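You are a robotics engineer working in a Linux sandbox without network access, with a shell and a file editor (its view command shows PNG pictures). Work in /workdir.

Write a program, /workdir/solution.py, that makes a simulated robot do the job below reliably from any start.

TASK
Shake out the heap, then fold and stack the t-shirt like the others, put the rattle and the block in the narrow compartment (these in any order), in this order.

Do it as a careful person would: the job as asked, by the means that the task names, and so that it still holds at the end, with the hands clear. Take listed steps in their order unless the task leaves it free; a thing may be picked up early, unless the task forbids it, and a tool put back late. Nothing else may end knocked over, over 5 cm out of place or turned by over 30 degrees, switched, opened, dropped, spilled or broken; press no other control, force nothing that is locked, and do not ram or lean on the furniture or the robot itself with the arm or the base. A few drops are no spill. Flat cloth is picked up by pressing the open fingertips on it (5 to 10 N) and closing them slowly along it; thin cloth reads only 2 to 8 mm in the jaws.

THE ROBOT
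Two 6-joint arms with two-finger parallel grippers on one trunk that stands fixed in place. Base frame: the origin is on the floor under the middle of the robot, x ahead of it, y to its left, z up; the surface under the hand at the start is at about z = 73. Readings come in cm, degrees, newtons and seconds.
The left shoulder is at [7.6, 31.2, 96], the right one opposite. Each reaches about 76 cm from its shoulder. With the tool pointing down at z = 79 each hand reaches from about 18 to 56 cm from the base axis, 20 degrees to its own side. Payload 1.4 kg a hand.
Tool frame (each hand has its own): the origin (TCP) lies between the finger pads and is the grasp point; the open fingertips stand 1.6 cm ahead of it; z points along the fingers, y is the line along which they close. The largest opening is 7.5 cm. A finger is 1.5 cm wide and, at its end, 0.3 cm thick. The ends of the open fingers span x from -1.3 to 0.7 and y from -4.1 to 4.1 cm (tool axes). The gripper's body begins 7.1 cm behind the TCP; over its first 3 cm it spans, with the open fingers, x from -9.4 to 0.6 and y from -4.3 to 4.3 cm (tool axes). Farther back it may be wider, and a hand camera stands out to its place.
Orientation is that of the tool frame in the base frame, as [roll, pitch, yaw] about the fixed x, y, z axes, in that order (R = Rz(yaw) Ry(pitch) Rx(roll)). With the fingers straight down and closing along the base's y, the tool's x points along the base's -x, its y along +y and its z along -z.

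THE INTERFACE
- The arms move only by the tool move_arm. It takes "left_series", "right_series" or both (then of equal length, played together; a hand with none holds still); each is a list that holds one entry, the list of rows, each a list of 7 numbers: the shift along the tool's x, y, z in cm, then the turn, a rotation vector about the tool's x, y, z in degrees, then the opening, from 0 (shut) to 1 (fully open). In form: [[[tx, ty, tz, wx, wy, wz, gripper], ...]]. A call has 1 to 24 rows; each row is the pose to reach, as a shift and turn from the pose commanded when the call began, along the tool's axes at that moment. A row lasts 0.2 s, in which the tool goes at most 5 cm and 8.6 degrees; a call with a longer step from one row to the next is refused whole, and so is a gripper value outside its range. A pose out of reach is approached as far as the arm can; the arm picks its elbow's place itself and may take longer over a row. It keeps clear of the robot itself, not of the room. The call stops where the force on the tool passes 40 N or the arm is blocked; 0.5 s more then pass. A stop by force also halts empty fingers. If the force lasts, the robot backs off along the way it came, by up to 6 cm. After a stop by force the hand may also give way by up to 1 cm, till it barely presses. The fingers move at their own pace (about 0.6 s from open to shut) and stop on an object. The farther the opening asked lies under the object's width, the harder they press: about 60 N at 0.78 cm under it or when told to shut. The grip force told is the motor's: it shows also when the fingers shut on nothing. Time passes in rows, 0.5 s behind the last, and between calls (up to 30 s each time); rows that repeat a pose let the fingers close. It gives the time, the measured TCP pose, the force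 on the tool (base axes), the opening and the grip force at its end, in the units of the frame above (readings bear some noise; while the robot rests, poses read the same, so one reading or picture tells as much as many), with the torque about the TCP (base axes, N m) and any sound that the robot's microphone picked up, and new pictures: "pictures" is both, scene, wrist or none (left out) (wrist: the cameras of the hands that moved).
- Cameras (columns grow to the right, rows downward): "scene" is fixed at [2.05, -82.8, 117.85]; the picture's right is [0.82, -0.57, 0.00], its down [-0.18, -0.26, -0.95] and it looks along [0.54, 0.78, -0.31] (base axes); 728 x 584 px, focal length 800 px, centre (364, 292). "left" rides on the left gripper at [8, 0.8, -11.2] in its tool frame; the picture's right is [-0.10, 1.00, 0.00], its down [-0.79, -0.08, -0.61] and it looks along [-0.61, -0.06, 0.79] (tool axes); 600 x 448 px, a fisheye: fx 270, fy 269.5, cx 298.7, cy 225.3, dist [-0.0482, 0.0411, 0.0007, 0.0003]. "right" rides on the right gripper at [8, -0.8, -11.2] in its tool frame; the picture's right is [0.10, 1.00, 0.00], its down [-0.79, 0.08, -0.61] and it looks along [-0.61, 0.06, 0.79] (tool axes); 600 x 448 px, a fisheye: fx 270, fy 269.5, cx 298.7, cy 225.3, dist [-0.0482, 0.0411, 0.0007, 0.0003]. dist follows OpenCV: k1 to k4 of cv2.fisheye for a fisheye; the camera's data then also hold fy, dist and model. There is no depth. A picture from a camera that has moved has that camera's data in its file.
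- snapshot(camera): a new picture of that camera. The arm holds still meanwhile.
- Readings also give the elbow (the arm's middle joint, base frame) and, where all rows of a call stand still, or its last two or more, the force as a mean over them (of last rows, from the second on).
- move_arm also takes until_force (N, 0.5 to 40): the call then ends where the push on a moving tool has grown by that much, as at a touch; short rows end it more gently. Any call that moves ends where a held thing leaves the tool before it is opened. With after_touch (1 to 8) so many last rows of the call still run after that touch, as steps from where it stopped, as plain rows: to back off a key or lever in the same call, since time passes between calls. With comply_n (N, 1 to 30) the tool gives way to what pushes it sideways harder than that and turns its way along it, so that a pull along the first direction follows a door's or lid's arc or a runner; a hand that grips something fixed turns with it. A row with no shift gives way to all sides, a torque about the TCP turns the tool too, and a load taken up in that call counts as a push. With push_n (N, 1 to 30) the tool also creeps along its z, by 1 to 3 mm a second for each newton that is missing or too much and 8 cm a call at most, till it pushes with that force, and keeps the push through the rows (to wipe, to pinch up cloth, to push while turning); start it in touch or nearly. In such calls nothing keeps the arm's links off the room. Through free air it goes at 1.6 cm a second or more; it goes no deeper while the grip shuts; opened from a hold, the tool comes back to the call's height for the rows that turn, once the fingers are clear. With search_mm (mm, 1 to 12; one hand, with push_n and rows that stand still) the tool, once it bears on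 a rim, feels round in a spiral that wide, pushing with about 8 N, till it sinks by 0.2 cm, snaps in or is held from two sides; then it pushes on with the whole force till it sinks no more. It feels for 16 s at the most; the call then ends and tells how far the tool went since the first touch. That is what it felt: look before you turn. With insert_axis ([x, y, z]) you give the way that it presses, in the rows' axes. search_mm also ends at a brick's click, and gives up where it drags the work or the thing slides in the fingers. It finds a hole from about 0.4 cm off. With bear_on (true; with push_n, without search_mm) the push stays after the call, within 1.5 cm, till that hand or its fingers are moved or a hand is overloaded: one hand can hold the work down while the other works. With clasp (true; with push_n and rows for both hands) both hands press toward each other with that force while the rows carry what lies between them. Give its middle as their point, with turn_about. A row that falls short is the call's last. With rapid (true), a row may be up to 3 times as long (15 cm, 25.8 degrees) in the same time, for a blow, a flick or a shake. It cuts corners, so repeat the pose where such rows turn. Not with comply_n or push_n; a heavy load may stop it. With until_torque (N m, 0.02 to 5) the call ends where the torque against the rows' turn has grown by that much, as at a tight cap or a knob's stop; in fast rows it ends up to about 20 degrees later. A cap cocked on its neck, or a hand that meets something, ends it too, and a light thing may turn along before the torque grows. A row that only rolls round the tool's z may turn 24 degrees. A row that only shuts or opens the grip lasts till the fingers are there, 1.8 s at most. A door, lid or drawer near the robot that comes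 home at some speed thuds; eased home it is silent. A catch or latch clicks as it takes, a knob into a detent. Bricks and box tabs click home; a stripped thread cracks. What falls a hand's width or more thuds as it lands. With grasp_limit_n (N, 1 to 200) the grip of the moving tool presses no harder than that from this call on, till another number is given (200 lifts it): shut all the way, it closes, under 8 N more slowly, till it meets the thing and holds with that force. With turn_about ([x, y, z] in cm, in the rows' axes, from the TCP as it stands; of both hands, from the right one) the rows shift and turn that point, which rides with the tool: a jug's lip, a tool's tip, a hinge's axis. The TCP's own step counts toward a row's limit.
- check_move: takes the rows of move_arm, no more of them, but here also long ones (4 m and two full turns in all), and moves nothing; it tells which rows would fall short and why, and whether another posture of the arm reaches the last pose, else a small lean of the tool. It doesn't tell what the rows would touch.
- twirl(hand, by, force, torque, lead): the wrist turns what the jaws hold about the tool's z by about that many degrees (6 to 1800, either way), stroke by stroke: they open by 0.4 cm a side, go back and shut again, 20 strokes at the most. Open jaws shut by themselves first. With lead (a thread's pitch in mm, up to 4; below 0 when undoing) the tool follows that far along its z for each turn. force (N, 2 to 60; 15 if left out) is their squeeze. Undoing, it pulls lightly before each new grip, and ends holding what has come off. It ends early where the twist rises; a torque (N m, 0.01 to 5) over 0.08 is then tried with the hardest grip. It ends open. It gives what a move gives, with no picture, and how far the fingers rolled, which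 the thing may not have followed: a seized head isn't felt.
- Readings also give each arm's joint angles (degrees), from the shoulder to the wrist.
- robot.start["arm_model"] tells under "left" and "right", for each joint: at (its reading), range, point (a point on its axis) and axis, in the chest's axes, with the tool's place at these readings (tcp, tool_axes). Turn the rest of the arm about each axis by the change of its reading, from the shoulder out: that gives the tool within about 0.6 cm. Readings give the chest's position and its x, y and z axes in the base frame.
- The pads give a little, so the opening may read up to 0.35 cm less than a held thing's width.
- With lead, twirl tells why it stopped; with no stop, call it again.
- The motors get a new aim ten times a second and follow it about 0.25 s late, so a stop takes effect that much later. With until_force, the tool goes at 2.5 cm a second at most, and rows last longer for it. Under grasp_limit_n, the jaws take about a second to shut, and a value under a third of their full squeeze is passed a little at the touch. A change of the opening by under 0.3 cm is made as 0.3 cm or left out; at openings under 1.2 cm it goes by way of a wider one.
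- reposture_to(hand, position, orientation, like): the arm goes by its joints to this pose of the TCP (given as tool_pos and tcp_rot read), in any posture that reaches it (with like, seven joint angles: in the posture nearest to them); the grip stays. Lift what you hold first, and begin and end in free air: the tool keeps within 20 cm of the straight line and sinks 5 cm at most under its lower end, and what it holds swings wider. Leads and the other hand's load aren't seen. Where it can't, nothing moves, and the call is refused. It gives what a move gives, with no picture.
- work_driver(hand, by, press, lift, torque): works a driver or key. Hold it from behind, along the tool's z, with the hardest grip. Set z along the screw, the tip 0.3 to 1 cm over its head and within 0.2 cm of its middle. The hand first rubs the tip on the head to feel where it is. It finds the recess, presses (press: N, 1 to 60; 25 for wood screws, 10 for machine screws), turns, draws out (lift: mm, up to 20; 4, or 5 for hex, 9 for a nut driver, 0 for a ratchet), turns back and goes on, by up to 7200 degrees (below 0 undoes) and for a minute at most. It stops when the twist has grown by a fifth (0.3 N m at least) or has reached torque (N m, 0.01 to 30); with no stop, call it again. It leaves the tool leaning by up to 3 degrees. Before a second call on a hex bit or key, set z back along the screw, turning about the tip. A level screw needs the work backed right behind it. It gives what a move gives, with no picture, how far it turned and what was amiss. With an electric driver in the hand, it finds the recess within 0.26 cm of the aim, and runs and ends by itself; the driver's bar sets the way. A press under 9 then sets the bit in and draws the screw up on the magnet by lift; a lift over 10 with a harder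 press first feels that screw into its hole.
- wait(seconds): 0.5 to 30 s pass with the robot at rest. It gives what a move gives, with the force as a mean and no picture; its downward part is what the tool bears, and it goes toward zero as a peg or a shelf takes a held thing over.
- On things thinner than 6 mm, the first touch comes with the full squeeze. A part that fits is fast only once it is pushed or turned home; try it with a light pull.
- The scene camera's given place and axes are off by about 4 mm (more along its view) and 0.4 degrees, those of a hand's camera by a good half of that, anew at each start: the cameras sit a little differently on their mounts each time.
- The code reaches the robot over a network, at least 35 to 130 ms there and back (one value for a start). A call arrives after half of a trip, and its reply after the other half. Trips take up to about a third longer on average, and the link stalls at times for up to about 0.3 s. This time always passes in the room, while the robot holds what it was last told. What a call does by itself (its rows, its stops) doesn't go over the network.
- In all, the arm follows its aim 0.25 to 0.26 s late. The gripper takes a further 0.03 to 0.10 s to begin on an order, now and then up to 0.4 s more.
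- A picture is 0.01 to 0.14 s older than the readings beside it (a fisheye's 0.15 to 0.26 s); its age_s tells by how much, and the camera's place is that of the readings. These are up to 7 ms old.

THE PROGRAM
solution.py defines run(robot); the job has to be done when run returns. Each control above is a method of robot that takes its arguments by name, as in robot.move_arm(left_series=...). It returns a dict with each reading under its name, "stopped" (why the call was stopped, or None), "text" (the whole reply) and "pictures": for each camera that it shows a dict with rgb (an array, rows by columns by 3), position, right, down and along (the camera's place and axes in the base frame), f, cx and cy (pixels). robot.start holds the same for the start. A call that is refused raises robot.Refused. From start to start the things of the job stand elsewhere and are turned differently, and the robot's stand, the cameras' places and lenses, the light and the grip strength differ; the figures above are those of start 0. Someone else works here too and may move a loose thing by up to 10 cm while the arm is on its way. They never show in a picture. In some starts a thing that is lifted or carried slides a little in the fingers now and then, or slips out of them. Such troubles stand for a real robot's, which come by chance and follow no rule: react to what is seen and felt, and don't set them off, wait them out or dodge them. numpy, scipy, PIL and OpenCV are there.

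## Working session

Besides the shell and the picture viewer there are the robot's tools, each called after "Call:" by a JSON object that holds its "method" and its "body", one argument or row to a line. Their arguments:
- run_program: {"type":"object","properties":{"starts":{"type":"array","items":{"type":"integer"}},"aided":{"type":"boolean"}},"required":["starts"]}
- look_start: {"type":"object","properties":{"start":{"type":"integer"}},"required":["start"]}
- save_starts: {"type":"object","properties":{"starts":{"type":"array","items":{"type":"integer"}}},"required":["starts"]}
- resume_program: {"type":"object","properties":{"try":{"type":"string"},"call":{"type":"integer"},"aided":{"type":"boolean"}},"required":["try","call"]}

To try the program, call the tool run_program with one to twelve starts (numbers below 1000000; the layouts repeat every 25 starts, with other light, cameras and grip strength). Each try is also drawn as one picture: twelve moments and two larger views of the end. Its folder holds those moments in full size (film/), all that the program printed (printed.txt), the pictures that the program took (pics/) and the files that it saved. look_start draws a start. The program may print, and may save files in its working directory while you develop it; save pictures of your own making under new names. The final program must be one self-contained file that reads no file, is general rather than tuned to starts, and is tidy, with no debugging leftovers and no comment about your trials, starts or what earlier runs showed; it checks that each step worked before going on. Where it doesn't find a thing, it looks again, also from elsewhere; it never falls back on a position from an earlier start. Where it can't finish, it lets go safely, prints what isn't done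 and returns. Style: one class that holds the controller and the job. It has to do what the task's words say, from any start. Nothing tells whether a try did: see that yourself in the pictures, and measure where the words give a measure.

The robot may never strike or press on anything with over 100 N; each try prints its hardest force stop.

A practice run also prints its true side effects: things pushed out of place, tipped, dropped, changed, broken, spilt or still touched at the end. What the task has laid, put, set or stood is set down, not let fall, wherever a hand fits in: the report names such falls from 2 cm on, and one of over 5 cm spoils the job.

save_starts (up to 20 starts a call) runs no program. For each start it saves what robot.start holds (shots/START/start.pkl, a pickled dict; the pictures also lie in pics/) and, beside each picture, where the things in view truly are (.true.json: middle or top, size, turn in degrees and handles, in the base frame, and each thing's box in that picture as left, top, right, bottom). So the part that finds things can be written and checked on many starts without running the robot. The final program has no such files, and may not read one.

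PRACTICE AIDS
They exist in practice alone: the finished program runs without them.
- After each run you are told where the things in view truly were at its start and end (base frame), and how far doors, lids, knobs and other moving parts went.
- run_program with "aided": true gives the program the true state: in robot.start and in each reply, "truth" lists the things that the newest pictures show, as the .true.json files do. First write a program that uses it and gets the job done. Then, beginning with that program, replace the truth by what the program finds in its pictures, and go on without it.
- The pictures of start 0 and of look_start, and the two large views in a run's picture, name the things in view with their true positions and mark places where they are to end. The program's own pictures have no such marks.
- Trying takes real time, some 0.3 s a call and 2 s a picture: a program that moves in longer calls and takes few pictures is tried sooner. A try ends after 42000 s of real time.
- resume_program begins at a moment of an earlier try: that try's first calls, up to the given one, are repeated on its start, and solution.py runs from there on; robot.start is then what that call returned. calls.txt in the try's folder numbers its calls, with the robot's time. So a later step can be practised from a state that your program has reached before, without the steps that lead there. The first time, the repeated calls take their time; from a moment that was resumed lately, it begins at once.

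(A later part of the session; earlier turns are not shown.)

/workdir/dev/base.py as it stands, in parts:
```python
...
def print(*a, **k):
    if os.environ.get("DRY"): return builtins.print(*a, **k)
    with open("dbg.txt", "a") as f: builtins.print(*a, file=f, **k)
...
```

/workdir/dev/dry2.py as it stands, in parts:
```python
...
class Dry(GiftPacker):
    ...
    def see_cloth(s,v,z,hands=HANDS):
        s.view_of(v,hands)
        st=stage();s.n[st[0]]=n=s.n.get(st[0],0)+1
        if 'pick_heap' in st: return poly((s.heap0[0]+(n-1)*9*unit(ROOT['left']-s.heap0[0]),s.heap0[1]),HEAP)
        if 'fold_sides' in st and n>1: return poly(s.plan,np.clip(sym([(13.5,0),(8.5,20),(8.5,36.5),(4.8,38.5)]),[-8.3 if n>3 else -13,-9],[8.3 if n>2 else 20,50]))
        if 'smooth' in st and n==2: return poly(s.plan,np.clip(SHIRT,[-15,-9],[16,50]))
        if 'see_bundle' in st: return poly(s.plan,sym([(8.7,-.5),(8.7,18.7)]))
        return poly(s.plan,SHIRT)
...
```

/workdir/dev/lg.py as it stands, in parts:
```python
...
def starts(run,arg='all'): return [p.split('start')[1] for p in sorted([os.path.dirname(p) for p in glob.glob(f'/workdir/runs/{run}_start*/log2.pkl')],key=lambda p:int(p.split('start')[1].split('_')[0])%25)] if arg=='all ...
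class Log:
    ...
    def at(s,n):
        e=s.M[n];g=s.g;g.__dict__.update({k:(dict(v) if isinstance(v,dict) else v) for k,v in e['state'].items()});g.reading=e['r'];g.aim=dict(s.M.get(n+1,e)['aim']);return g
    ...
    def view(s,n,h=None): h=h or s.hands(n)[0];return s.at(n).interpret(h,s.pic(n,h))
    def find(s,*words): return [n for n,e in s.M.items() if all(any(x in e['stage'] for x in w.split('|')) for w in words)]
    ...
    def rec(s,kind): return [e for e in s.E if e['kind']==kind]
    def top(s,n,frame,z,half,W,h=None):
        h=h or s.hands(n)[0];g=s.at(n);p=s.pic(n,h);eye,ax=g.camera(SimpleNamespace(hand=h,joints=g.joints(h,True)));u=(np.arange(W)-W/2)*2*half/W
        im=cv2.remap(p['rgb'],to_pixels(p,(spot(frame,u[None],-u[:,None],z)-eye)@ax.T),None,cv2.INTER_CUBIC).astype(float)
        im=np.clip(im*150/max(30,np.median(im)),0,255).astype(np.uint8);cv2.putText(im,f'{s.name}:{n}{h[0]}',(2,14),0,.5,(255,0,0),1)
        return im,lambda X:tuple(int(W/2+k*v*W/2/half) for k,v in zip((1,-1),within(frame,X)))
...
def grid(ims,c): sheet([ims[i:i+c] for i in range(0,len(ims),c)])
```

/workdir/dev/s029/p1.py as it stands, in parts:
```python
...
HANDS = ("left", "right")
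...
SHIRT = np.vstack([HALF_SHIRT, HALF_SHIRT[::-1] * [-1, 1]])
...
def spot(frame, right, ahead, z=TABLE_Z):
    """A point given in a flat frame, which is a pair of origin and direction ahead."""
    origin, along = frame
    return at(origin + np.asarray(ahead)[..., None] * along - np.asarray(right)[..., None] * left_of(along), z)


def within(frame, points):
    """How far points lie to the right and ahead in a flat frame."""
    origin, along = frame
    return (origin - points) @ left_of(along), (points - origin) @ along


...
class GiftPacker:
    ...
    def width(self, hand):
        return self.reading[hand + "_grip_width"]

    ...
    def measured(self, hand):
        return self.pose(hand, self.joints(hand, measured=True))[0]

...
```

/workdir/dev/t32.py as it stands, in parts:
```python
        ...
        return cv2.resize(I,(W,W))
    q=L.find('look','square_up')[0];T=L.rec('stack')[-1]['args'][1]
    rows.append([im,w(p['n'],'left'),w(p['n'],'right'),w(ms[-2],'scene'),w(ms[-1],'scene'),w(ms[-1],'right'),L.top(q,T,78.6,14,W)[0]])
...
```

View /tmp/v.png

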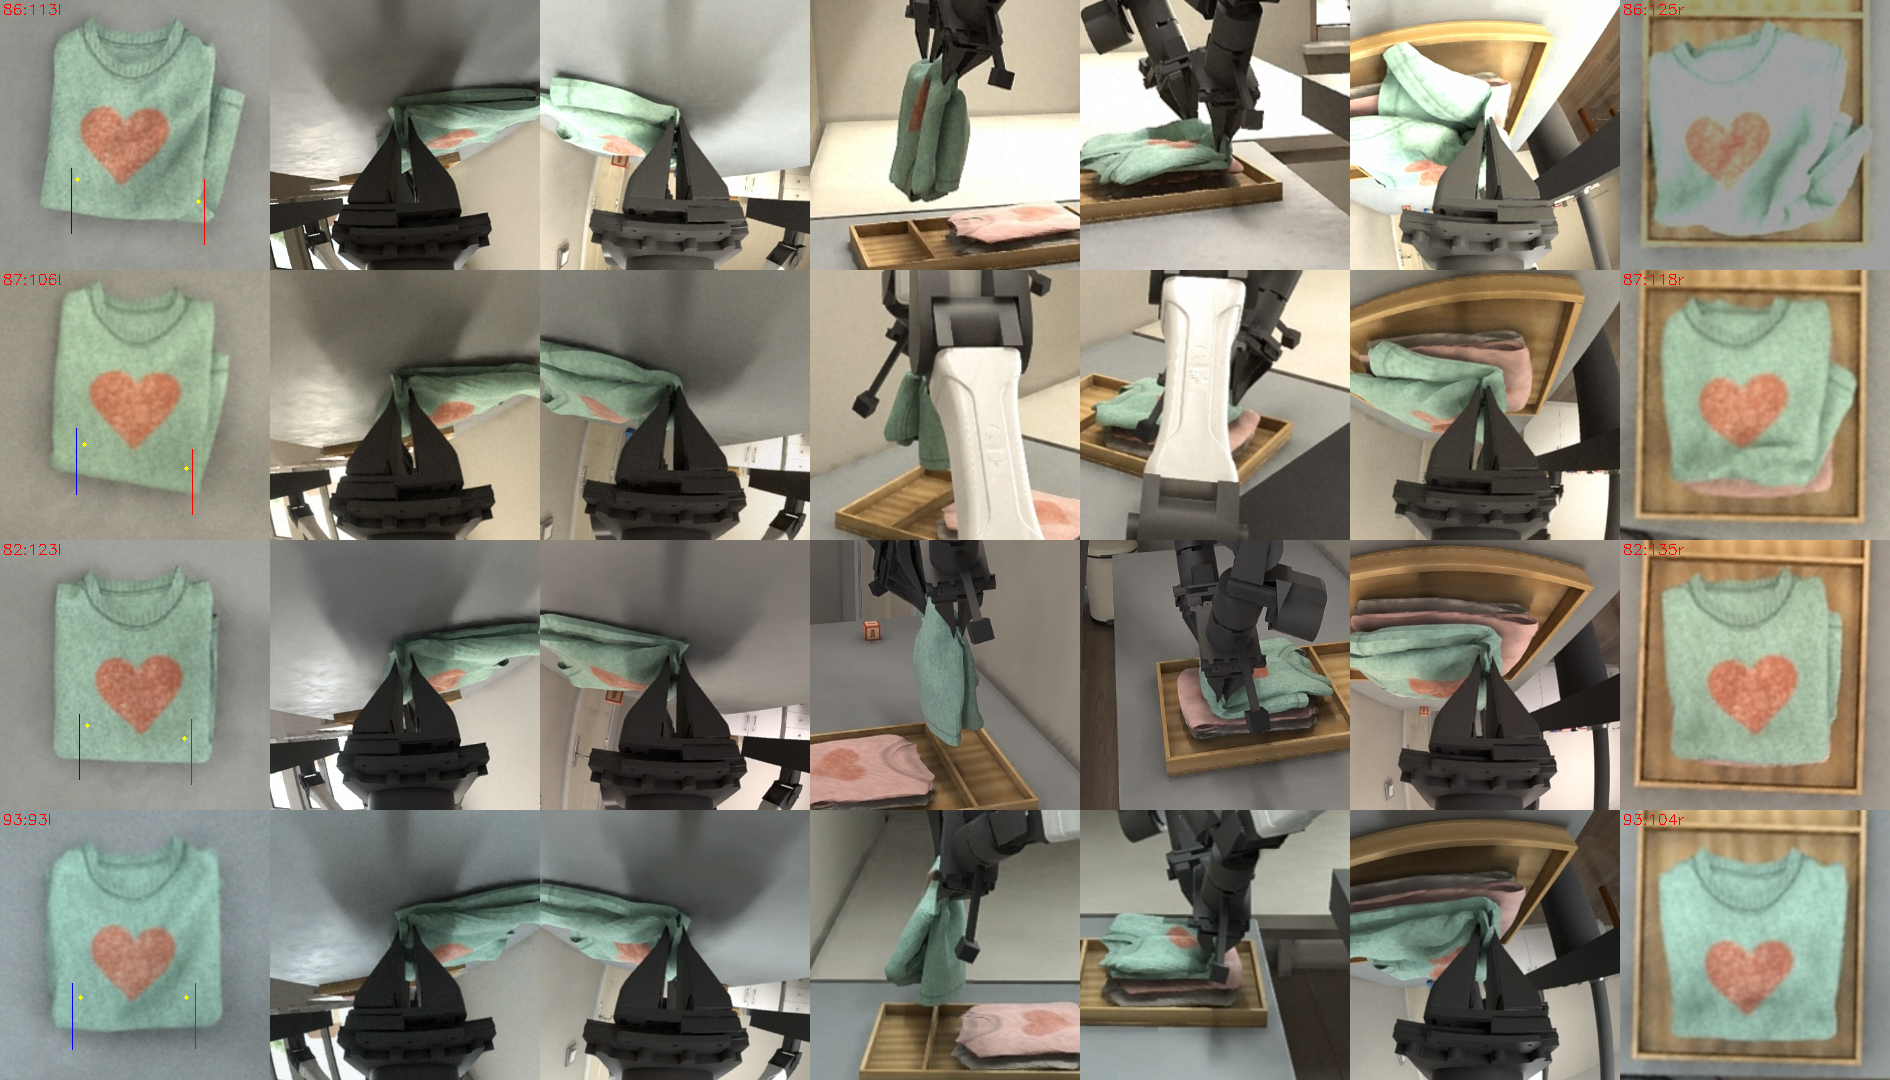

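```bash
cd /workdir/dev; cat > t33.py <<'E'
"""stacks as first laid, sorted by the thinner of the two grips; with the fingers' distance from the sides at y=3 and from the fold"""
from lg import *
R=[];W=190
for run in sys.argv[1].split(','):
  for s in starts(run):
    L=Log(run,s);B=[e for e in L.rec('axis') if 'stack' in e['stage']];Q=L.find('look','square_up')
    if not B or not Q: continue
    f=B[-1]['out'][0];v=L.view(B[-1]['n']);g=L.at(B[-1]['n']);g.view_of=lambda *a:v;x,y=within(f,g.see_cloth(spot(f,*SHIRT.T),74.5))
    p=[e for e in L.rec('pinch') if 'stack' in e['stage']][-1];g=L.at(p['n']);w=[g.width(h) for h in HANDS];P=np.array([within(f,g.measured(h)) for h in HANDS])
    side=np.abs(np.percentile(x[np.abs(y-3)<.5],[0,100])-P[:,0]);dep=[q[1]-y[np.abs(x-q[0])<.5].min() for q in P]
    im=L.top(Q[0],L.rec('stack')[-1]['args'][1],78.6,14,W)[0];im[:17]=255;im[-15:]=255
    cv2.putText(im,f"{run[1:]}:{s} w{w[0]:.2f},{w[1]:.2f}",(1,12),0,.42,(0,0,0),1);cv2.putText(im,f"s{side[0]:.1f},{side[1]:.1f} d{dep[0]:.1f},{dep[1]:.1f}",(1,W-3),0,.42,(0,0,0),1)
    R.append((min(w),im,w,side,dep))
R.sort(key=lambda r:r[0]);grid([r[1] for r in R],10)
for k in (0,1):
    X=np.array([[r[3][k],r[4][k],1] for r in R]);Y=np.array([r[2][k] for r in R]);print(HANDS[k],np.linalg.lstsq(X,Y,rcond=None)[0].round(2).tolist(),X.mean(0),X.std(0),Y.mean().round(2))
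E
python t33.py 025,026,027,028,029
```

```text
left [0.04, 0.03, 0.49] [3.2 2.6 1. ] [0.5 0.7 0. ] 0.71
right [0.02, 0.06, 0.49] [2.8 2.5 1. ] [1.  0.3 0. ] 0.71
```

View /tmp/v.png

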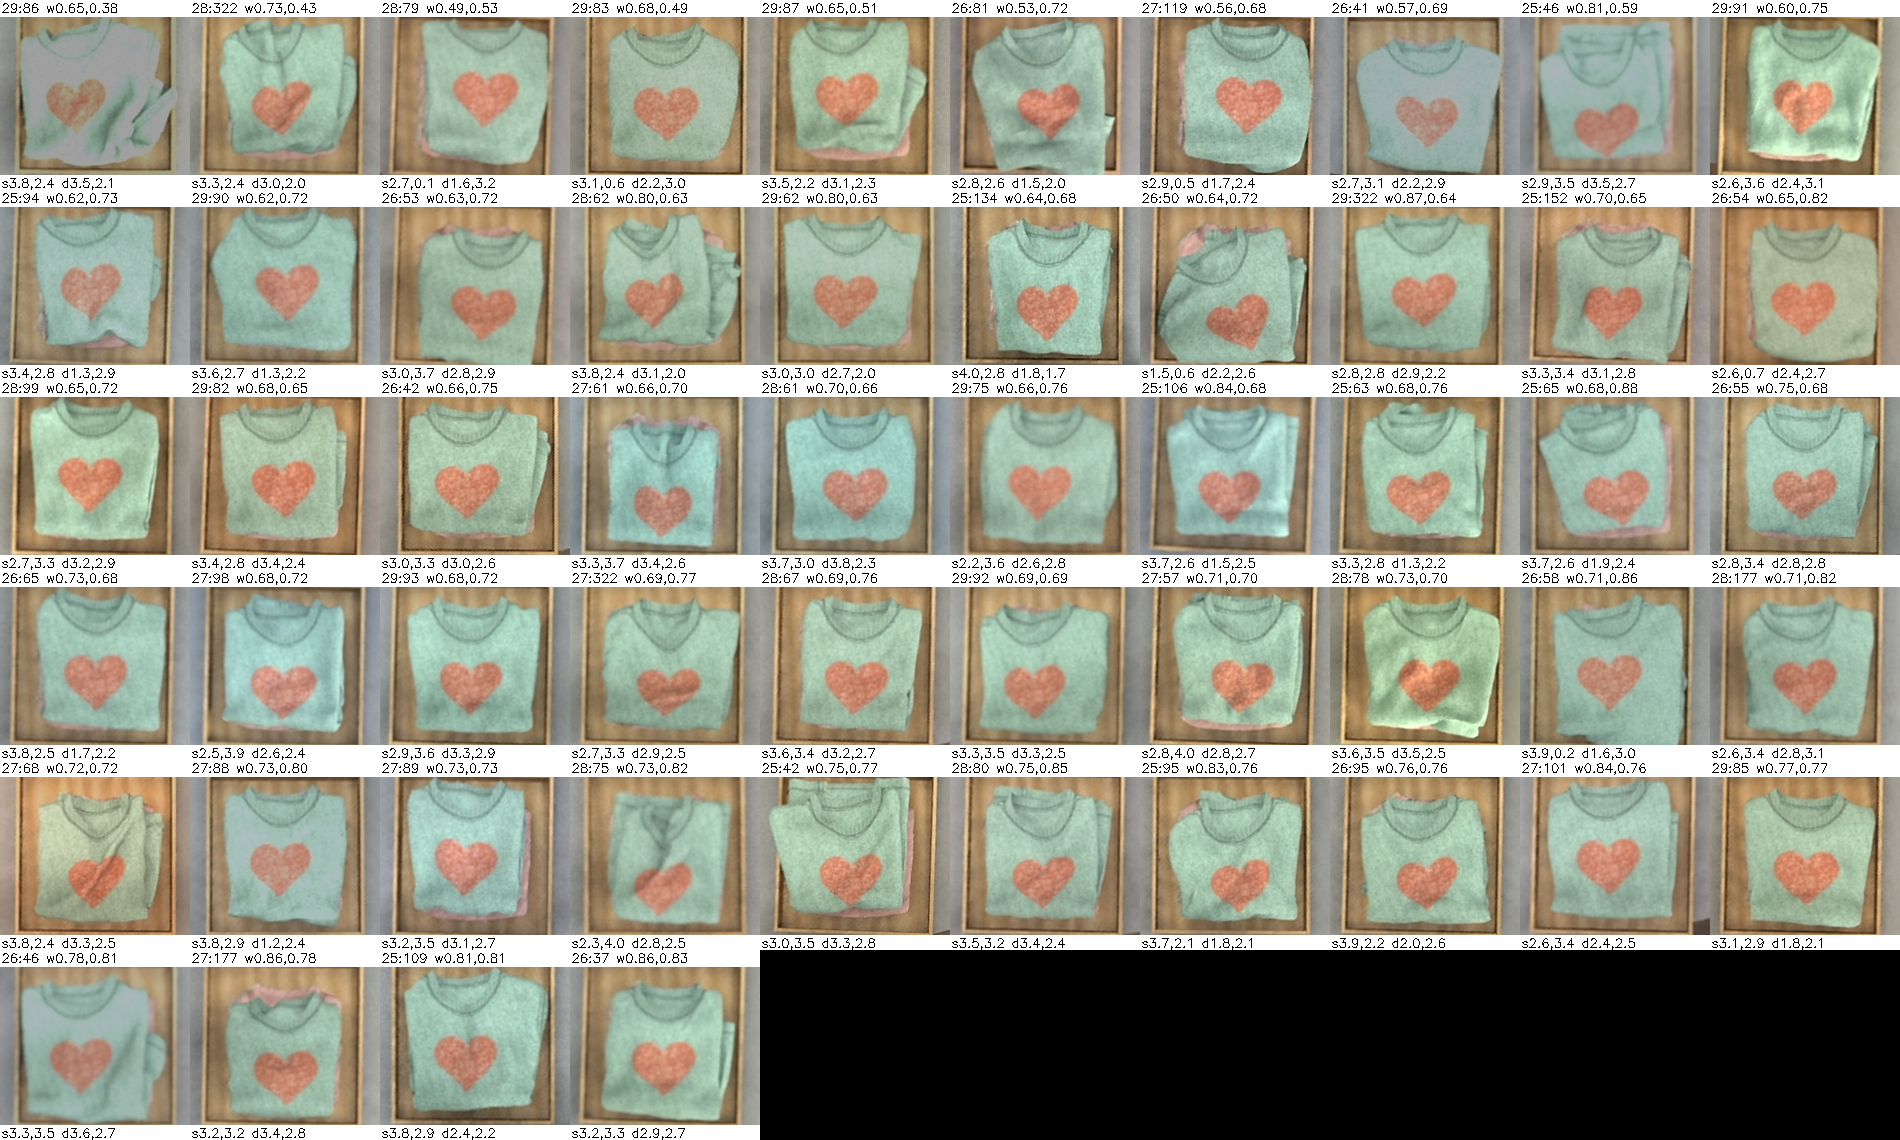

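```bash
cd /workdir/dev; wc -l s/*.py; cat s/p1.py
```

```text
  592 s/p1.py
  271 s/p2.py
  740 s/p3.py
 1603 total
"""Shake out, fold and stack a baby t-shirt, then put a rattle and a block in the tray.

Lengths are in cm and angles in degrees, in the base frame. A hand's pose is the
point between its fingertips together with the rotation matrix of its tool frame.
"""
from contextlib import suppress
from types import SimpleNamespace

import cv2
import numpy as np
from scipy.optimize import least_squares
from scipy.spatial.transform import Rotation

HANDS = ("left", "right")
SIDE = {"left": 1, "right": -1}
OTHER = {"left": "right", "right": "left"}
UP = np.array([0, 0, 1.0])
FAR = 999 * UP
DOWN = np.diag([-1.0, 1.0, -1.0])

# The robot. Points on a hand are given in tool axes, from its fingertips.
ROOT = {hand: np.array([6.0, 30.0 * SIDE[hand], 96.0]) for hand in HANDS}
JOINT_LOW = np.array([-145.0, -85, 5, -85, -84, -115])
JOINT_HIGH = np.array([145.0, 115, 170, 85, 84, 115])
FRICTION = np.array([0.12, 0.29, 0.16, 0.23, 0.2, 0.17])
TCP = np.array([0.3, 0, -1.6])
WRIST = np.array([-4.1, 0, -18.23])
FINGER_BALLS = np.array([[-2, 2.8, -5], [-2, -2.8, -5]])
HAND_BALLS = np.array([*FINGER_BALLS, [-8.1, 2.5, -8.9], [-8.1, -2.5, -8.9], [-4.1, 3.2, -10.6], [-4.1, -3.2, -10.6],
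                       [-4.1, 0, -14.1], [-4.1, 0, -18.6], [8.8, 0, -13.4]])
CAMERA_BALL = len(HAND_BALLS) - 1
BALL_RADII = np.array([1.8, 1.8, 1.3, 1.3, 2.2, 2.2, 3.2, 3.5, 1.5, 3.7, 4.5, 5, 5, 5, 5])
BEAM = (np.array([4.0, 0, 83]), np.eye(3), np.array([12.0, 44, 3]))
BEAM_OUTLINE = (BEAM[0], np.array([1.0, 0, 0]), 2 * BEAM[2])
JAWS = 7.5
NO_ROOM = 450

# The things. Flat sizes are (depth away from the robot, width).
TABLE_Z, RIM_Z, PILE_Z = 73.0, 75.6, 77.4
TABLE_SIZE = np.array([52.0, 120.0])
TRAY_SIZE = np.array([34.5, 25.0])
PILE_SIZE = np.array([19.9, 18.0])
PILE_IN_TRAY, COMPARTMENT_IN_TRAY = -4.9, 12.9
MIDDLE_Z = {"rattle": 74.6, "block": 74.9, "heap": 75.0, "pile": PILE_Z}
TOYS = ("rattle", "block")
TOY_SIZE = {"rattle": np.array([11.4, 3.8, 3.3]), "block": np.array([3.8, 3.8, 3.8])}
TOY_OPENING = {"rattle": 0.55, "block": 0.9}
TOY_IN_COMPARTMENT = {"rattle": 3.9, "block": -6.4}
HALF_SHIRT = np.array([(4.8, 0), (14.6, 0), (14.6, 8), (14.6, 16), (20, 22.8), (23, 29), (13, 35), (4.8, 38.5)])
SHIRT = np.vstack([HALF_SHIRT, HALF_SHIRT[::-1] * [-1, 1]])
COLLAR_OUTLINE = np.array([(0, 0.2), (2, 0.4), (3.5, 0.9), (4.5, 1.4), (5.5, 1.0), (7, 0.1)])
STROKES = [SimpleNamespace(start=(-2.8, 10), end=(-5, 39), z=74.05, opens=[(-6, 34.5), (-11, 31)]),
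           SimpleNamespace(start=(-2, 15), end=(21, 33.5), z=74.38, opens=[(11, 31), (17, 27)]),
           SimpleNamespace(start=(2, 21.5), end=(6.5, 38), z=74.05, opens=[(6, 34.5)]),
           SimpleNamespace(start=(0, 17), end=(-21, 33.5), z=74.38, opens=[(-16, 26)])]

# The plan view on which pictures are measured.
CELLS_PER_CM = 4
GRID = np.stack(np.meshgrid(np.arange(-40, 120, 1 / CELLS_PER_CM), np.arange(-120, 100, 1 / CELLS_PER_CM),
                            [0], indexing="ij"), -1)[:, :, 0].astype(np.float32)


def unit(v):
    return v / (np.linalg.norm(v, axis=-1, keepdims=True) + 1e-12)


def length(v):
    """Horizontal length."""
    return np.hypot(v[..., 0], v[..., 1])


def azimuth(v):
    return np.degrees(np.arctan2(v[..., 1], v[..., 0]))


def toward(angle):
    """Horizontal unit vector with this azimuth."""
    angle = np.radians(angle)
    return np.stack([np.cos(angle), np.sin(angle), 0 * angle], -1)


def left_of(v):
    return np.cross(UP, v)


def at(point, z):
    """The same point at another height."""
    return point * np.array([1, 1, 0]) + z * UP


def wrap(angle, period=360):
    return (angle + period / 2) % period - period / 2


def turn(axes, *angles):
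    """Rotation matrices for turns about fixed axes, one after the other."""
    angles = np.stack(np.broadcast_arrays(*angles), -1)
    turns = Rotation.from_euler(axes, angles.reshape(-1, len(axes)), degrees=True)
    return turns.as_matrix().reshape(*angles.shape[:-1], 3, 3)


def about(vector):
    return Rotation.from_rotvec(vector, degrees=True).as_matrix()


def rotation_vector(matrix):
    return Rotation.from_matrix(matrix).as_rotvec(degrees=True)


def tool(yaw, lean, spin=0):
    """Fingers down, spun about themselves, then leaning toward the azimuth yaw."""
    return turn("zyz", spin, -np.asarray(lean), yaw) @ DOWN


def combinations(*choices):
    return [axis.ravel() for axis in np.meshgrid(*choices, indexing="ij")]


def spot(frame, right, ahead, z=TABLE_Z):
    """A point given in a flat frame, which is a pair of origin and direction ahead."""
    origin, along = frame
    return at(origin + np.asarray(ahead)[..., None] * along - np.asarray(right)[..., None] * left_of(along), z)


def within(frame, points):
    """How far points lie to the right and ahead in a flat frame."""
    origin, along = frame
    return (origin - points) @ left_of(along), (points - origin) @ along


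def ring(middle, radius):
    return middle + radius * toward(np.arange(0, 360, 45))


def corners(middle, along, size):
    """Corners of a flat rectangle, in order round it."""
    return np.array([middle + (along * i * size[0] + left_of(along) * j * size[1]) / 2
                     for i, j in ((1, 1), (1, -1), (-1, -1), (-1, 1))])


def perimeter(polygon, count):
    """About so many points round a polygon."""
    return np.concatenate(np.linspace(polygon, np.roll(polygon, 1, 0), count // len(polygon), endpoint=False))


def outside(points, middle, along, size):
    """How far points lie outside a flat rectangle; negative inside it."""
    x = np.abs(((points - middle) * along).sum(-1)) - size[0] / 2
    y = np.abs(((points - middle) * left_of(along)).sum(-1)) - size[1] / 2
    return np.hypot(np.maximum(x, 0), np.maximum(y, 0)) + np.minimum(np.maximum(x, y), 0)


def farthest(points, direction, band=0.5):
    """The middle of a shape's outermost end in a direction."""
    direction = unit(direction)
    reach = points @ direction
    middle = points[reach > reach.max() - band].mean(0)
    return middle + direction * (reach.max() - middle @ direction)


def strain(margins):
    """A cost that grows fast as any of the margins, in cm, runs out."""
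    return np.exp(-np.array(margins) / 2).sum(0)


def hover(tips, rots):
    """Where a hand waits before a grip, with the thing in its camera's view."""
    return tips - 6 * rots[..., 2] + 4 * UP


def forward(q):
    """Pose of an ideal arm's hand, from the arm's root."""
    q2, q3, q4 = np.radians(np.cumsum(q[1:4]) - [0, 90, 180])
    out = 2 + 26.4 * np.sin(q2) + 24.5 * np.cos(q3) + 6 * np.sin(q3) - 7.4 * np.sin(q4)
    up = 26.4 * np.cos(q2) - 24.5 * np.sin(q3) + 6 * np.cos(q3) - 7.4 * np.cos(q4)
    rot = turn("yz", np.degrees(q4), q[0]) @ turn("zx", q[5], q[4]) @ DOWN
    return toward(q[0]) * out + UP * up - rot @ WRIST, rot


def inverse(tips, rots):
    """Joint angles of an ideal arm for a stack of poses, and whether the arm is long enough."""
    wrist = tips + rots @ WRIST
    yaw = np.arctan2(wrist[:, 1], wrist[:, 0])
    c, s, m = np.cos(yaw)[:, None], np.sin(yaw)[:, None], rots @ DOWN
    out, side, up = c * m[:, 0] + s * m[:, 1], c * m[:, 1] - s * m[:, 0], m[:, 2]
    pitch = np.arctan2(out[:, 2], up[:, 2])
    roll, spin = np.arcsin(np.clip(-side[:, 2], -1, 1)), np.arctan2(side[:, 0], side[:, 1])
    r, z = length(wrist) - 2 + 7.4 * np.sin(pitch), wrist[:, 2] + 7.4 * np.cos(pitch)
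    upper, lower = 26.4, np.hypot(24.5, 6)
    stretch = (r * r + z * z - upper ** 2 - lower ** 2) / (2 * upper * lower)
    bend = np.arccos(np.clip(stretch, -1, 1))
    q2 = np.arctan2(r, z) - np.arctan2(lower * np.sin(bend), upper + lower * np.cos(bend))
    q3 = bend + np.arctan2(6, 24.5)
    q = np.degrees(np.stack([yaw, q2, q3, wrap(pitch - q2 - q3 + np.pi, 2 * np.pi), roll, spin], 1))
    return q, (np.abs(stretch) < 0.945) & (length(wrist) > 11)


def sag(q):
    """How far the joints give under the arm's weight, which their readings don't show."""
    q = np.radians(q.T)
    return np.array([0 * q[0], 0.7 * np.sin(q[1]), 0 * q[2], np.sin(q[1] + q[2] + q[3]),
                     -0.6 * np.sin(q[4]), 0 * q[5]]).T


def arm_balls(tips, rots, q):
    """Middles of the balls that cover a hand and its forearm, from the arm's root."""
    out, q2 = toward(q[:, 0]), np.radians(q[:, 1:2])
    pitch = np.radians(q[:, 1:4].sum(1, keepdims=True) - 180)
    wrist = tips + rots @ WRIST
    joint = wrist + 7.4 * (np.sin(pitch) * out + np.cos(pitch) * UP)
    motor = wrist + 5.3 * (np.cos(pitch) * out - np.sin(pitch) * UP)
    elbow = (2 + 26.4 * np.sin(q2)) * out + 26.4 * np.cos(q2) * UP
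    hand = np.atleast_2d(tips)[:, None] + HAND_BALLS @ rots.transpose(0, 2, 1)
    arm = np.stack([motor, joint, (2 * joint + elbow) / 3, (joint + 2 * elbow) / 3, elbow, 0.6 * elbow], 1)
    return np.concatenate([hand, arm], 1)


def arms_gap(balls, others):
    """The least gap between two arms' balls."""
    squares = ((balls ** 2).sum(-1)[..., None] + (others ** 2).sum(-1)[..., None, :]
               - 2 * balls @ np.swapaxes(others, -1, -2))
    return (np.sqrt(np.abs(squares)) - BALL_RADII[:, None] - BALL_RADII).min((-2, -1))


def lens(picture, angle):
    """Distance from a picture's centre, in focal lengths, at which a ray at this angle (rad) lands."""
    if "dist" not in picture:
        return np.tan(np.minimum(angle, 1.4))
    return angle * np.polyval([*picture["dist"][::-1], 1], angle * angle)


def to_pixels(picture, rays):
    off = length(rays) + 1e-9
    scale = picture["f"] * lens(picture, np.arctan2(off, rays[..., 2])) / off
    return (rays[..., :2] * scale[..., None] + [picture["cx"], picture["cy"]]).astype(np.float32)


def to_rays(picture, pixels):
    off = (pixels - np.array([picture["cx"], picture["cy"]])) / picture["f"]
    angles = np.linspace(0, 1.4, 200)
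    angle = np.interp(length(off), lens(picture, angles), angles)[..., None]
    return np.concatenate([unit(off) * np.sin(angle), np.cos(angle)], -1)


def commonest(values, low, high):
    counts, edges = np.histogram(values, 60, (low, high))
    return edges[np.convolve(counts, np.hanning(9), "same").argmax():][:2].mean()


def morph(mask, operation, radius):
    disc = cv2.getStructuringElement(cv2.MORPH_ELLIPSE, (2 * radius + 1,) * 2)
    return cv2.morphologyEx(mask.astype(np.uint8), operation, disc) > 0


def outlines(mask):
    """The outlines of a mask's patches, the largest first."""
    found = cv2.findContours(mask.astype(np.uint8), cv2.RETR_EXTERNAL, cv2.CHAIN_APPROX_NONE)[0]
    return [outline[:, 0] for outline in sorted(found, key=cv2.contourArea, reverse=True)]


def filled(shape, patches):
    return cv2.drawContours(np.zeros(shape, np.uint8), patches, -1, 1, -1) > 0


def grown(seeds, mask):
    """The patches of a mask that hold a seed."""
    labels = cv2.connectedComponents(mask.astype(np.uint8))[1]
    return mask & np.isin(labels, labels[seeds & mask])


def centroid(outline):
    """Middle and area of a flat outline."""
    moments = cv2.moments(outline[:, :2].astype(np.float32))
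    area = moments["m00"] + 1e-9
    return np.array([moments["m10"] / area, moments["m01"] / area, outline[0, 2]]), area


def fit_rectangle(evidence, size, around, angles):
    """Middle and direction of the rectangle, near a point, across whose edges evidence falls off most."""
    steps = np.arange(-0.85 * max(size), 0.85 * max(size), 1 / CELLS_PER_CM)
    near = np.hypot(steps, steps[:, None]) < 0.3 * max(size)
    fits = []
    for angle in angles:
        along, across = toward(angle), toward(angle + 90)
        first = (around + steps[0] * (along + across) - GRID[0, 0]) * CELLS_PER_CM
        turned = cv2.warpAffine(evidence.astype(np.float32), np.c_[across, along, first][1::-1],
                                (len(steps),) * 2, flags=cv2.INTER_LINEAR | cv2.WARP_INVERSE_MAP)
        inner, exact, outer = (cv2.boxFilter(turned, -1, [int(side * CELLS_PER_CM) | 1 for side in size[::-1] + more],
                                             normalize=False, borderType=cv2.BORDER_CONSTANT) for more in (-6, 0, 6))
        score = cv2.GaussianBlur(2.05 * exact - inner - outer, (0, 0), 2) * near
        i, j = np.unravel_index(score.argmax(), score.shape)
        fits.append((score[i, j], at(around, 0) + steps[i] * along + steps[j] * across, along))
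    return max(fits, key=lambda fit: fit[0])[1:]


class GiftPacker:
    """The controller and the job. A step that finds it has failed raises RuntimeError."""

    def __init__(self, robot):
        self.robot = robot
        self.troubles = RuntimeError, robot.Refused
        self.reading = robot.start
        self.aim = {hand: self.read_pose(hand) for hand in HANDS}
        self.aim_in_doubt = False
        self.opening = {hand: min(1.0, self.width(hand) / JAWS) for hand in HANDS}
        self.joint_error = {hand: np.zeros(6) for hand in HANDS}
        self.root = dict(ROOT)
        self.mount = {hand: self.camera_mount(hand) for hand in HANDS}
        self.glare = dict.fromkeys(HANDS, 0.0)
        self.table = None
        self.tray = None
        self.home = None
        self.heap = None
        self.toys = {}
        self.stacked = False
        self.deviations = turn("zxy", *combinations(range(-90, 91, 15), range(-45, 46, 15), range(-98, 43, 7)))

    # ---- The arms ----

    def read_pose(self, hand):
        rot = turn("xyz", *self.reading[hand + "_tcp_rot"])
        return self.reading[hand + "_tool_pos"] - rot @ TCP, rot

    def width(self, hand):
        return self.reading[hand + "_grip_width"]

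    def joints(self, hand, measured=False):
        tip, rot = self.read_pose(hand) if measured else self.aim[hand]
        return inverse(tip - ROOT[hand], rot[None])[0][0]

    def pose(self, hand, q=None):
        """Where a hand truly is at these joint readings (by default, the commanded ones)."""
        q = self.joints(hand) if q is None else q
        tip, rot = forward(q + self.joint_error[hand] + sag(q))
        return tip + self.root[hand], rot

    def measured(self, hand):
        return self.pose(hand, self.joints(hand, measured=True))[0]

    def room(self, hand, tips, rots):
        """For a stack of true poses: joint readings, the arm's balls, and their clearance."""
        true_q, reached = inverse(tips - self.root[hand], rots)
        q = true_q - self.joint_error[hand] - sag(true_q)
        balls = self.root[hand] + arm_balls(tips - self.root[hand], rots, true_q)
        gap = balls[..., 2] - TABLE_Z - 0.5
        gap[:, CAMERA_BALL] = np.minimum(gap[:, CAMERA_BALL], np.linalg.norm(balls[:, CAMERA_BALL] - ROOT[hand], axis=1) - 11)
        boxes = [(*BEAM, 3.8)]
        if self.table is not None:
            gap = np.minimum(gap, self.from_wall(balls) - 1.0)
        if self.tray is not None:
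            axes = turn("z", azimuth(self.tray[1]))
            boxes += [(spot(self.tray, 0, 0), axes, [*TRAY_SIZE / 2, 3.5], 0.7),
                      (spot(self.tray, 0, PILE_IN_TRAY), axes, [*PILE_SIZE / 2, 4.5 + 3.5 * self.stacked], 0.7)]
        boxes += [(middle, turn("z", azimuth(along)), TOY_SIZE[name] / 2, 0.7) for name, (middle, along) in self.toys.items()]
        for middle, axes, half, margin in boxes:
            beyond = np.maximum(np.abs((balls - middle) @ axes) - half, 0)
            gap = np.minimum(gap, np.linalg.norm(beyond, axis=2) - margin)
        reached &= np.all((q >= JOINT_LOW) & (q <= JOINT_HIGH), 1)
        return q, balls, np.where(reached, (gap - BALL_RADII)[:, len(FINGER_BALLS):].min(1), -99.0)

    def from_wall(self, points):
        return (self.table[0] - points) @ self.table[1] + TABLE_SIZE[0] / 2

    def balls(self, hand):
        tip, rot = self.pose(hand)
        return self.room(hand, tip, rot[None])[1][0]

    def postures(self, hand, poses, others):
        """Joint readings and balls along poses, whose rotations may bend to stay in reach and clear."""
        last, total, trail = self.joints(hand)[None], np.zeros(1), []
        for (tip, rot), other in zip(poses, others):
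            heading = turn("z", azimuth(tip - ROOT[hand]))
            rots = heading @ self.deviations @ (heading.T @ rot)
            q, balls, gap = self.room(hand, tip, rots)
            if gap.max() < -1.5:
                raise RuntimeError(f"the {hand} arm has no room at {np.round(tip)}")
            off = 3 - np.einsum("nij,ij->n", rots, rot)
            cost = off + 100 * np.minimum(gap, 0) ** 2 + np.minimum(arms_gap(balls, other) - 4, 0) ** 2 * 5
            if len(trail) == len(poses) - 1:
                cost += 20 * off + 20 * (off > 1e-6)
            best = np.argsort(cost)[:200]
            moves = total + 4 * (np.radians(q[best, None] - last) ** 2).sum(2)
            trail.append((q[best], balls[best], moves.argmin(1)))
            last, total = q[best], moves.min(1) + cost[best]
        choice, chosen = total.argmin(), []
        for q, balls, before in reversed(trail):
            chosen.insert(0, (q[choice], balls[choice]))
            choice = before[choice]
        return [np.array(column) for column in zip(*chosen)]

    def send(self, rows, **options):
        """Command each hand's list of poses, as they are read. Returns whether all were reached."""
        count = len(next(iter(rows.values())))
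        for first in range(0, count, 24):
            series = {}
            for hand, poses in rows.items():
                tip0, rot0 = self.aim[hand]
                series[hand + "_series"] = [[
                    np.r_[rot0.T @ (tip + rot @ TCP - tip0) - TCP, rotation_vector(rot0.T @ rot),
                          self.opening[hand]].tolist() for tip, rot in poses[first:first + 24]]]
            self.reading = self.robot.move_arm(**series, **options)
            short = {key.split()[0]: str(note) for key, note in self.reading.items() if "out of reach" in key}
            cut = self.reading["stopped"] or any("short by 0.0 cm" not in note for note in short.values())
            for hand, poses in rows.items():
                (tip, rot), read = poses[first:first + 24][-1], self.read_pose(hand)
                kept = read[1] if hand in short else rot
                self.aim[hand] = read if cut else (tip + (rot - kept) @ TCP, kept)
            self.aim_in_doubt |= bool(cut or short)
            if self.reading["stopped"]:
                self.aim = {hand: self.read_pose(hand) for hand in HANDS}
                raise RuntimeError(f"a move was stopped: {self.reading['stopped']}")
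            if cut:
                return False
        return True

    def drive(self, courses, step, swivel=8.0):
        """Go through joint readings, ahead of the joints' friction, by at most step cm and swivel degrees a row."""
        courses = {hand: np.vstack([self.joints(hand), q]) for hand, q in courses.items()}
        marks = np.arange(len(next(iter(courses.values()))))
        for q in courses.values():
            q[1:-1] += FRICTION * np.tanh(q[2:] - q[1:-1])

        def poses(hand, times):
            between = np.array([np.interp(times, marks, joint) for joint in courses[hand].T]).T
            heights = np.interp(times, marks, [forward(q)[0][2] for q in courses[hand]])
            return [(ROOT[hand] + at(tip, z), rot) for (tip, rot), z in zip(map(forward, between), heights)]

        times, need = np.linspace(0, marks[-1], 6 * marks[-1] + 1), 1e-6
        for hand in courses:
            tips, rots = map(np.array, zip(*poses(hand, times)))
            swivels = rotation_vector(rots[1:] @ rots[:-1].transpose(0, 2, 1))
            need = np.maximum(need, np.linalg.norm([np.diff(tips, axis=0) / step, swivels / swivel], axis=2).max(0))
        rows = np.r_[0, np.cumsum(need)]
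        times = np.interp(np.linspace(0, rows[-1], int(np.ceil(rows[-1])) + 1)[1:], rows, times)
        if not self.send({hand: poses(hand, times) for hand in courses}):
            if swivel < 3:
                raise RuntimeError("an arm could not follow its way")
            nearest = sum(np.abs(q - self.joints(hand)).sum(1) for hand, q in courses.items()).argmin()
            self.drive({hand: q[min(nearest + 1, marks[-1]):] for hand, q in courses.items()}, step * 0.6, swivel * 0.6)

    def trace(self, stations, step=4.5):
        """Move in straight lines through stations, each a dict of the hands' true poses."""
        last = {hand: self.pose(hand) for hand in stations[0]}
        dense = {hand: [] for hand in last}
        for station in stations:
            changes = {hand: (tip - last[hand][0], rotation_vector(rot @ last[hand][1].T))
                       for hand, (tip, rot) in station.items()}
            count = 1 + int(max(np.linalg.norm([shift / 7, swivel / 25], axis=1).max()
                                for shift, swivel in changes.values()))
            for hand, (shift, swivel) in changes.items():
                dense[hand] += [(self.within_reach(hand, last[hand][0] + shift * t), about(swivel * t) @ last[hand][1])
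                                for t in np.arange(1, count + 1) / count]
            last = station
        order = sorted(dense, key=lambda hand: -max(length(tip - ROOT[hand]) for tip, _ in dense[hand]))
        others = [self.balls(OTHER[order[0]]) + FAR * (len(order) - 1)] * len(dense[order[0]])
        courses = {}
        for hand in order + order[:len(order) - 1]:
            courses[hand], others = self.postures(hand, dense[hand], others)
        self.drive(courses, step)

    def within_reach(self, hand, tip, margin=2):
        """The nearest point that the hand gets to, with a margin to the wall."""
        if self.table is not None:
            tip = tip - self.table[1] * max(0, margin - self.from_wall(tip))
        out = at(tip - self.root[hand], 0)
        return tip - unit(out) * max(0, length(out) - np.interp(tip[2], [74, 90, 105, 115], [72.5, 76, 76, 73.5]))

    def ground(self, point, radius=0):
        """Height of the table, or of the pile if that lies within a radius of the point."""
        if self.tray is None or outside(point, *self.pile(), PILE_SIZE) > radius:
            return TABLE_Z
        return PILE_Z + 3 * self.stacked

    def pile(self):
        return spot(self.tray, 0, PILE_IN_TRAY), self.tray[1]

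    def route(self, ends, lead, height):
        """Close stations between joint readings, over what lies between. With a lead, that side's hand goes first."""
        count = 3 * (1 + int((1 + abs(lead)) * max(np.abs(b - a).max() for a, b in ends.values()) / 18))
        stations = [{} for _ in range(count)]
        for hand, (a, b) in ends.items():
            start, end = self.pose(hand, a)[0], self.pose(hand, b)[0]
            clear = min(height, min(start[2], end[2]) + length(end - start))
            times = (1 + abs(lead)) * np.arange(1, count + 1) / count + min(0, lead * SIDE[hand])
            for station, t in zip(stations, np.clip(times, 0, 1)):
                tip, rot = self.pose(hand, a + (b - a) * t)
                if 0 < t < 1:
                    tip = self.within_reach(hand, at(tip, max(tip[2], clear, self.ground(tip, 12) + 5)), 8)
                station[hand] = tip, rot
        return stations

    def apart(self, station):
        """The gap between the arms at a station; a hand that it doesn't name stays where it is."""
        poses = {hand: station.get(hand) or self.pose(hand) for hand in HANDS}
        return arms_gap(*(self.room(hand, tip, rot[None])[1][0] for hand, (tip, rot) in poses.items()))

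    def travel(self, goals, height=91):
        """Go to poses in free air, joint by joint, with the timing that keeps the arms apart."""
        ends = {hand: (self.joints(hand), self.postures(hand, [goal], [self.balls(hand) + FAR])[0][0])
                for hand, goal in goals.items()}
        routes = []
        for lead in (0, 0.5, -0.5, 1, -1) if len(goals) == 2 else (0,):
            stations = self.route(ends, lead, height)
            routes.append((min(map(self.apart, stations)), stations[2::3]))
            if routes[-1][0] > min(8, self.apart({}), self.apart(stations[-1])) - 0.5:
                break
        self.trace(max(routes, key=lambda route: route[0])[1])
        if self.aim_in_doubt and any([self.regain(hand) for hand in goals]):
            self.trace([goals])

    def regain(self, hand):
        """If a free hand isn't where it was sent, as may happen after a cut move, count on from where it is."""
        (tip, rot), read = self.aim[hand], self.read_pose(hand)
        astray = np.linalg.norm(read[0] - tip) > 1 or np.linalg.norm(rotation_vector(read[1] @ rot.T)) > 2
        if astray:
            self.aim[hand] = read
        return astray

    def ease(self, hand):
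        """Back an arm away from whatever it has come too close to."""
        for _ in range(4):
            q = self.joints(hand) + np.stack(combinations(*[(0, -5, 5)] * 4, [0], [0]), 1)
            tips, rots = map(np.array, zip(*(self.pose(hand, joints) for joints in q)))
            _, balls, gap = self.room(hand, tips, rots)
            score = (np.minimum(arms_gap(balls, self.balls(OTHER[hand])), 7) + np.minimum(gap, 0.5)
                     + np.minimum(tips[:, 2] - tips[0, 2], 0) - 0.05 * np.linalg.norm(tips - tips[0], axis=1))
            if score.argmax() == 0:
                break
            self.drive({hand: q[[score.argmax()]]}, 2.5)

    def reach(self, goals):
        """Travel to goals, with a hand that has none out of the way."""
        idle = [hand for hand in HANDS
                if hand not in goals and np.linalg.norm(self.pose(hand)[0] - self.rest(hand)[0]) > 5]
        if goals or idle:
            self.travel({**goals, **{hand: self.rest(hand) for hand in idle}})

    @staticmethod
    def rest(hand):
        return ROOT[hand] + 22 * toward(25 * SIDE[hand]) + 7 * UP, tool(25 * SIDE[hand], 20)

    def shift(self, hands, *offsets, step=4.0):
        """Move hands through offsets from where they are, as far as possible without turning them."""
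        poses = {hand: self.pose(hand) for hand in hands}
        self.trace([{hand: (tip + offset, rot) for hand, (tip, rot) in poses.items()} for offset in offsets], step)

    def jaws(self, hands, opening):
        self.opening.update({hand: opening for hand in hands})
        self.send({hand: [self.aim[hand]] for hand in hands})

    def settle(self, tips):
        """Make up for the soft joints, so that the fingertips rest where they should."""
        self.trace([{hand: (self.pose(hand)[0] + np.clip(tip - self.measured(hand), -1.2, 1.2), self.pose(hand)[1])
                     for hand, tip in tips.items()}])

    def crowding(self, hand, points, rots):
        """For each rotation, a cost that rises with a twisted wrist and with lack of room at the points."""
        rooms = [self.room(hand, point, rots) for point in points]
        return 0.1 * np.abs(rooms[0][0][:, 5]) - 100 * np.minimum(np.min([gap for _, _, gap in rooms], 0), 0)

    def choose(self, options):
        """Given each hand's (points, rotations, costs), the best rotations with the arms apart, and their cost."""
        costs, rots, balls = [], [], []
        for hand, (points, candidates, cost) in options.items():
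            cost = cost + self.crowding(hand, points, candidates)
            best = np.argsort(cost)[np.unique(np.geomspace(1, max(1, np.sum(cost < 400)), 200).astype(int)) - 1]
            costs.append(cost[best])
            rots.append(candidates[best])
            balls.append([self.room(hand, point[best] if point.ndim > 1 else point, candidates[best])[1] for point in points])
        total = costs[0]
        if len(options) == 2:
            gap = np.min([arms_gap(mine[:, None], other) for mine, other in zip(*balls)], 0)
            total = costs[0][:, None] + costs[1] + 20 * np.maximum(4.5 - gap, 0) ** 2
        chosen = np.unravel_index(total.argmin(), total.shape)
        return {hand: candidates[i] for hand, candidates, i in zip(options, rots, chosen)}, total.min()

    def bent(self, hand, points, rot, hinge):
        """Options for a hand that holds cloth: near a rotation, turning about the hinge rather than twisting it."""
        heading = turn("z", azimuth(points[0] - ROOT[hand]))
        turns = heading @ self.deviations @ heading.T
        twist = np.degrees(np.arccos(np.clip(turns @ hinge @ hinge, -1, 1)))
        return points, turns @ rot, twist ** 2 / 50 + 0.3 * np.linalg.norm(rotation_vector(turns), axis=1)

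    @staticmethod
    def level(point, closing, slack, lean, outward=0 * UP):
        """Options for jaws that close level, about along the azimuth closing, with their middle outward of a point."""
        side, off, leans = combinations((90, -90), range(-slack, slack + 1, 5), range(-30, 51, 4))
        rots = tool(closing + side + off, leans)
        tips = point + rots[:, :, 1] * (rots[:, :, 1] @ outward)[:, None]
        cost = 0.5 * np.abs(leans - lean) + 10 * np.maximum(leans - 42, 0) + 60 * (off / max(slack, 1)) ** 2
        return [tips, tips + 7.3 * UP], rots, cost
```

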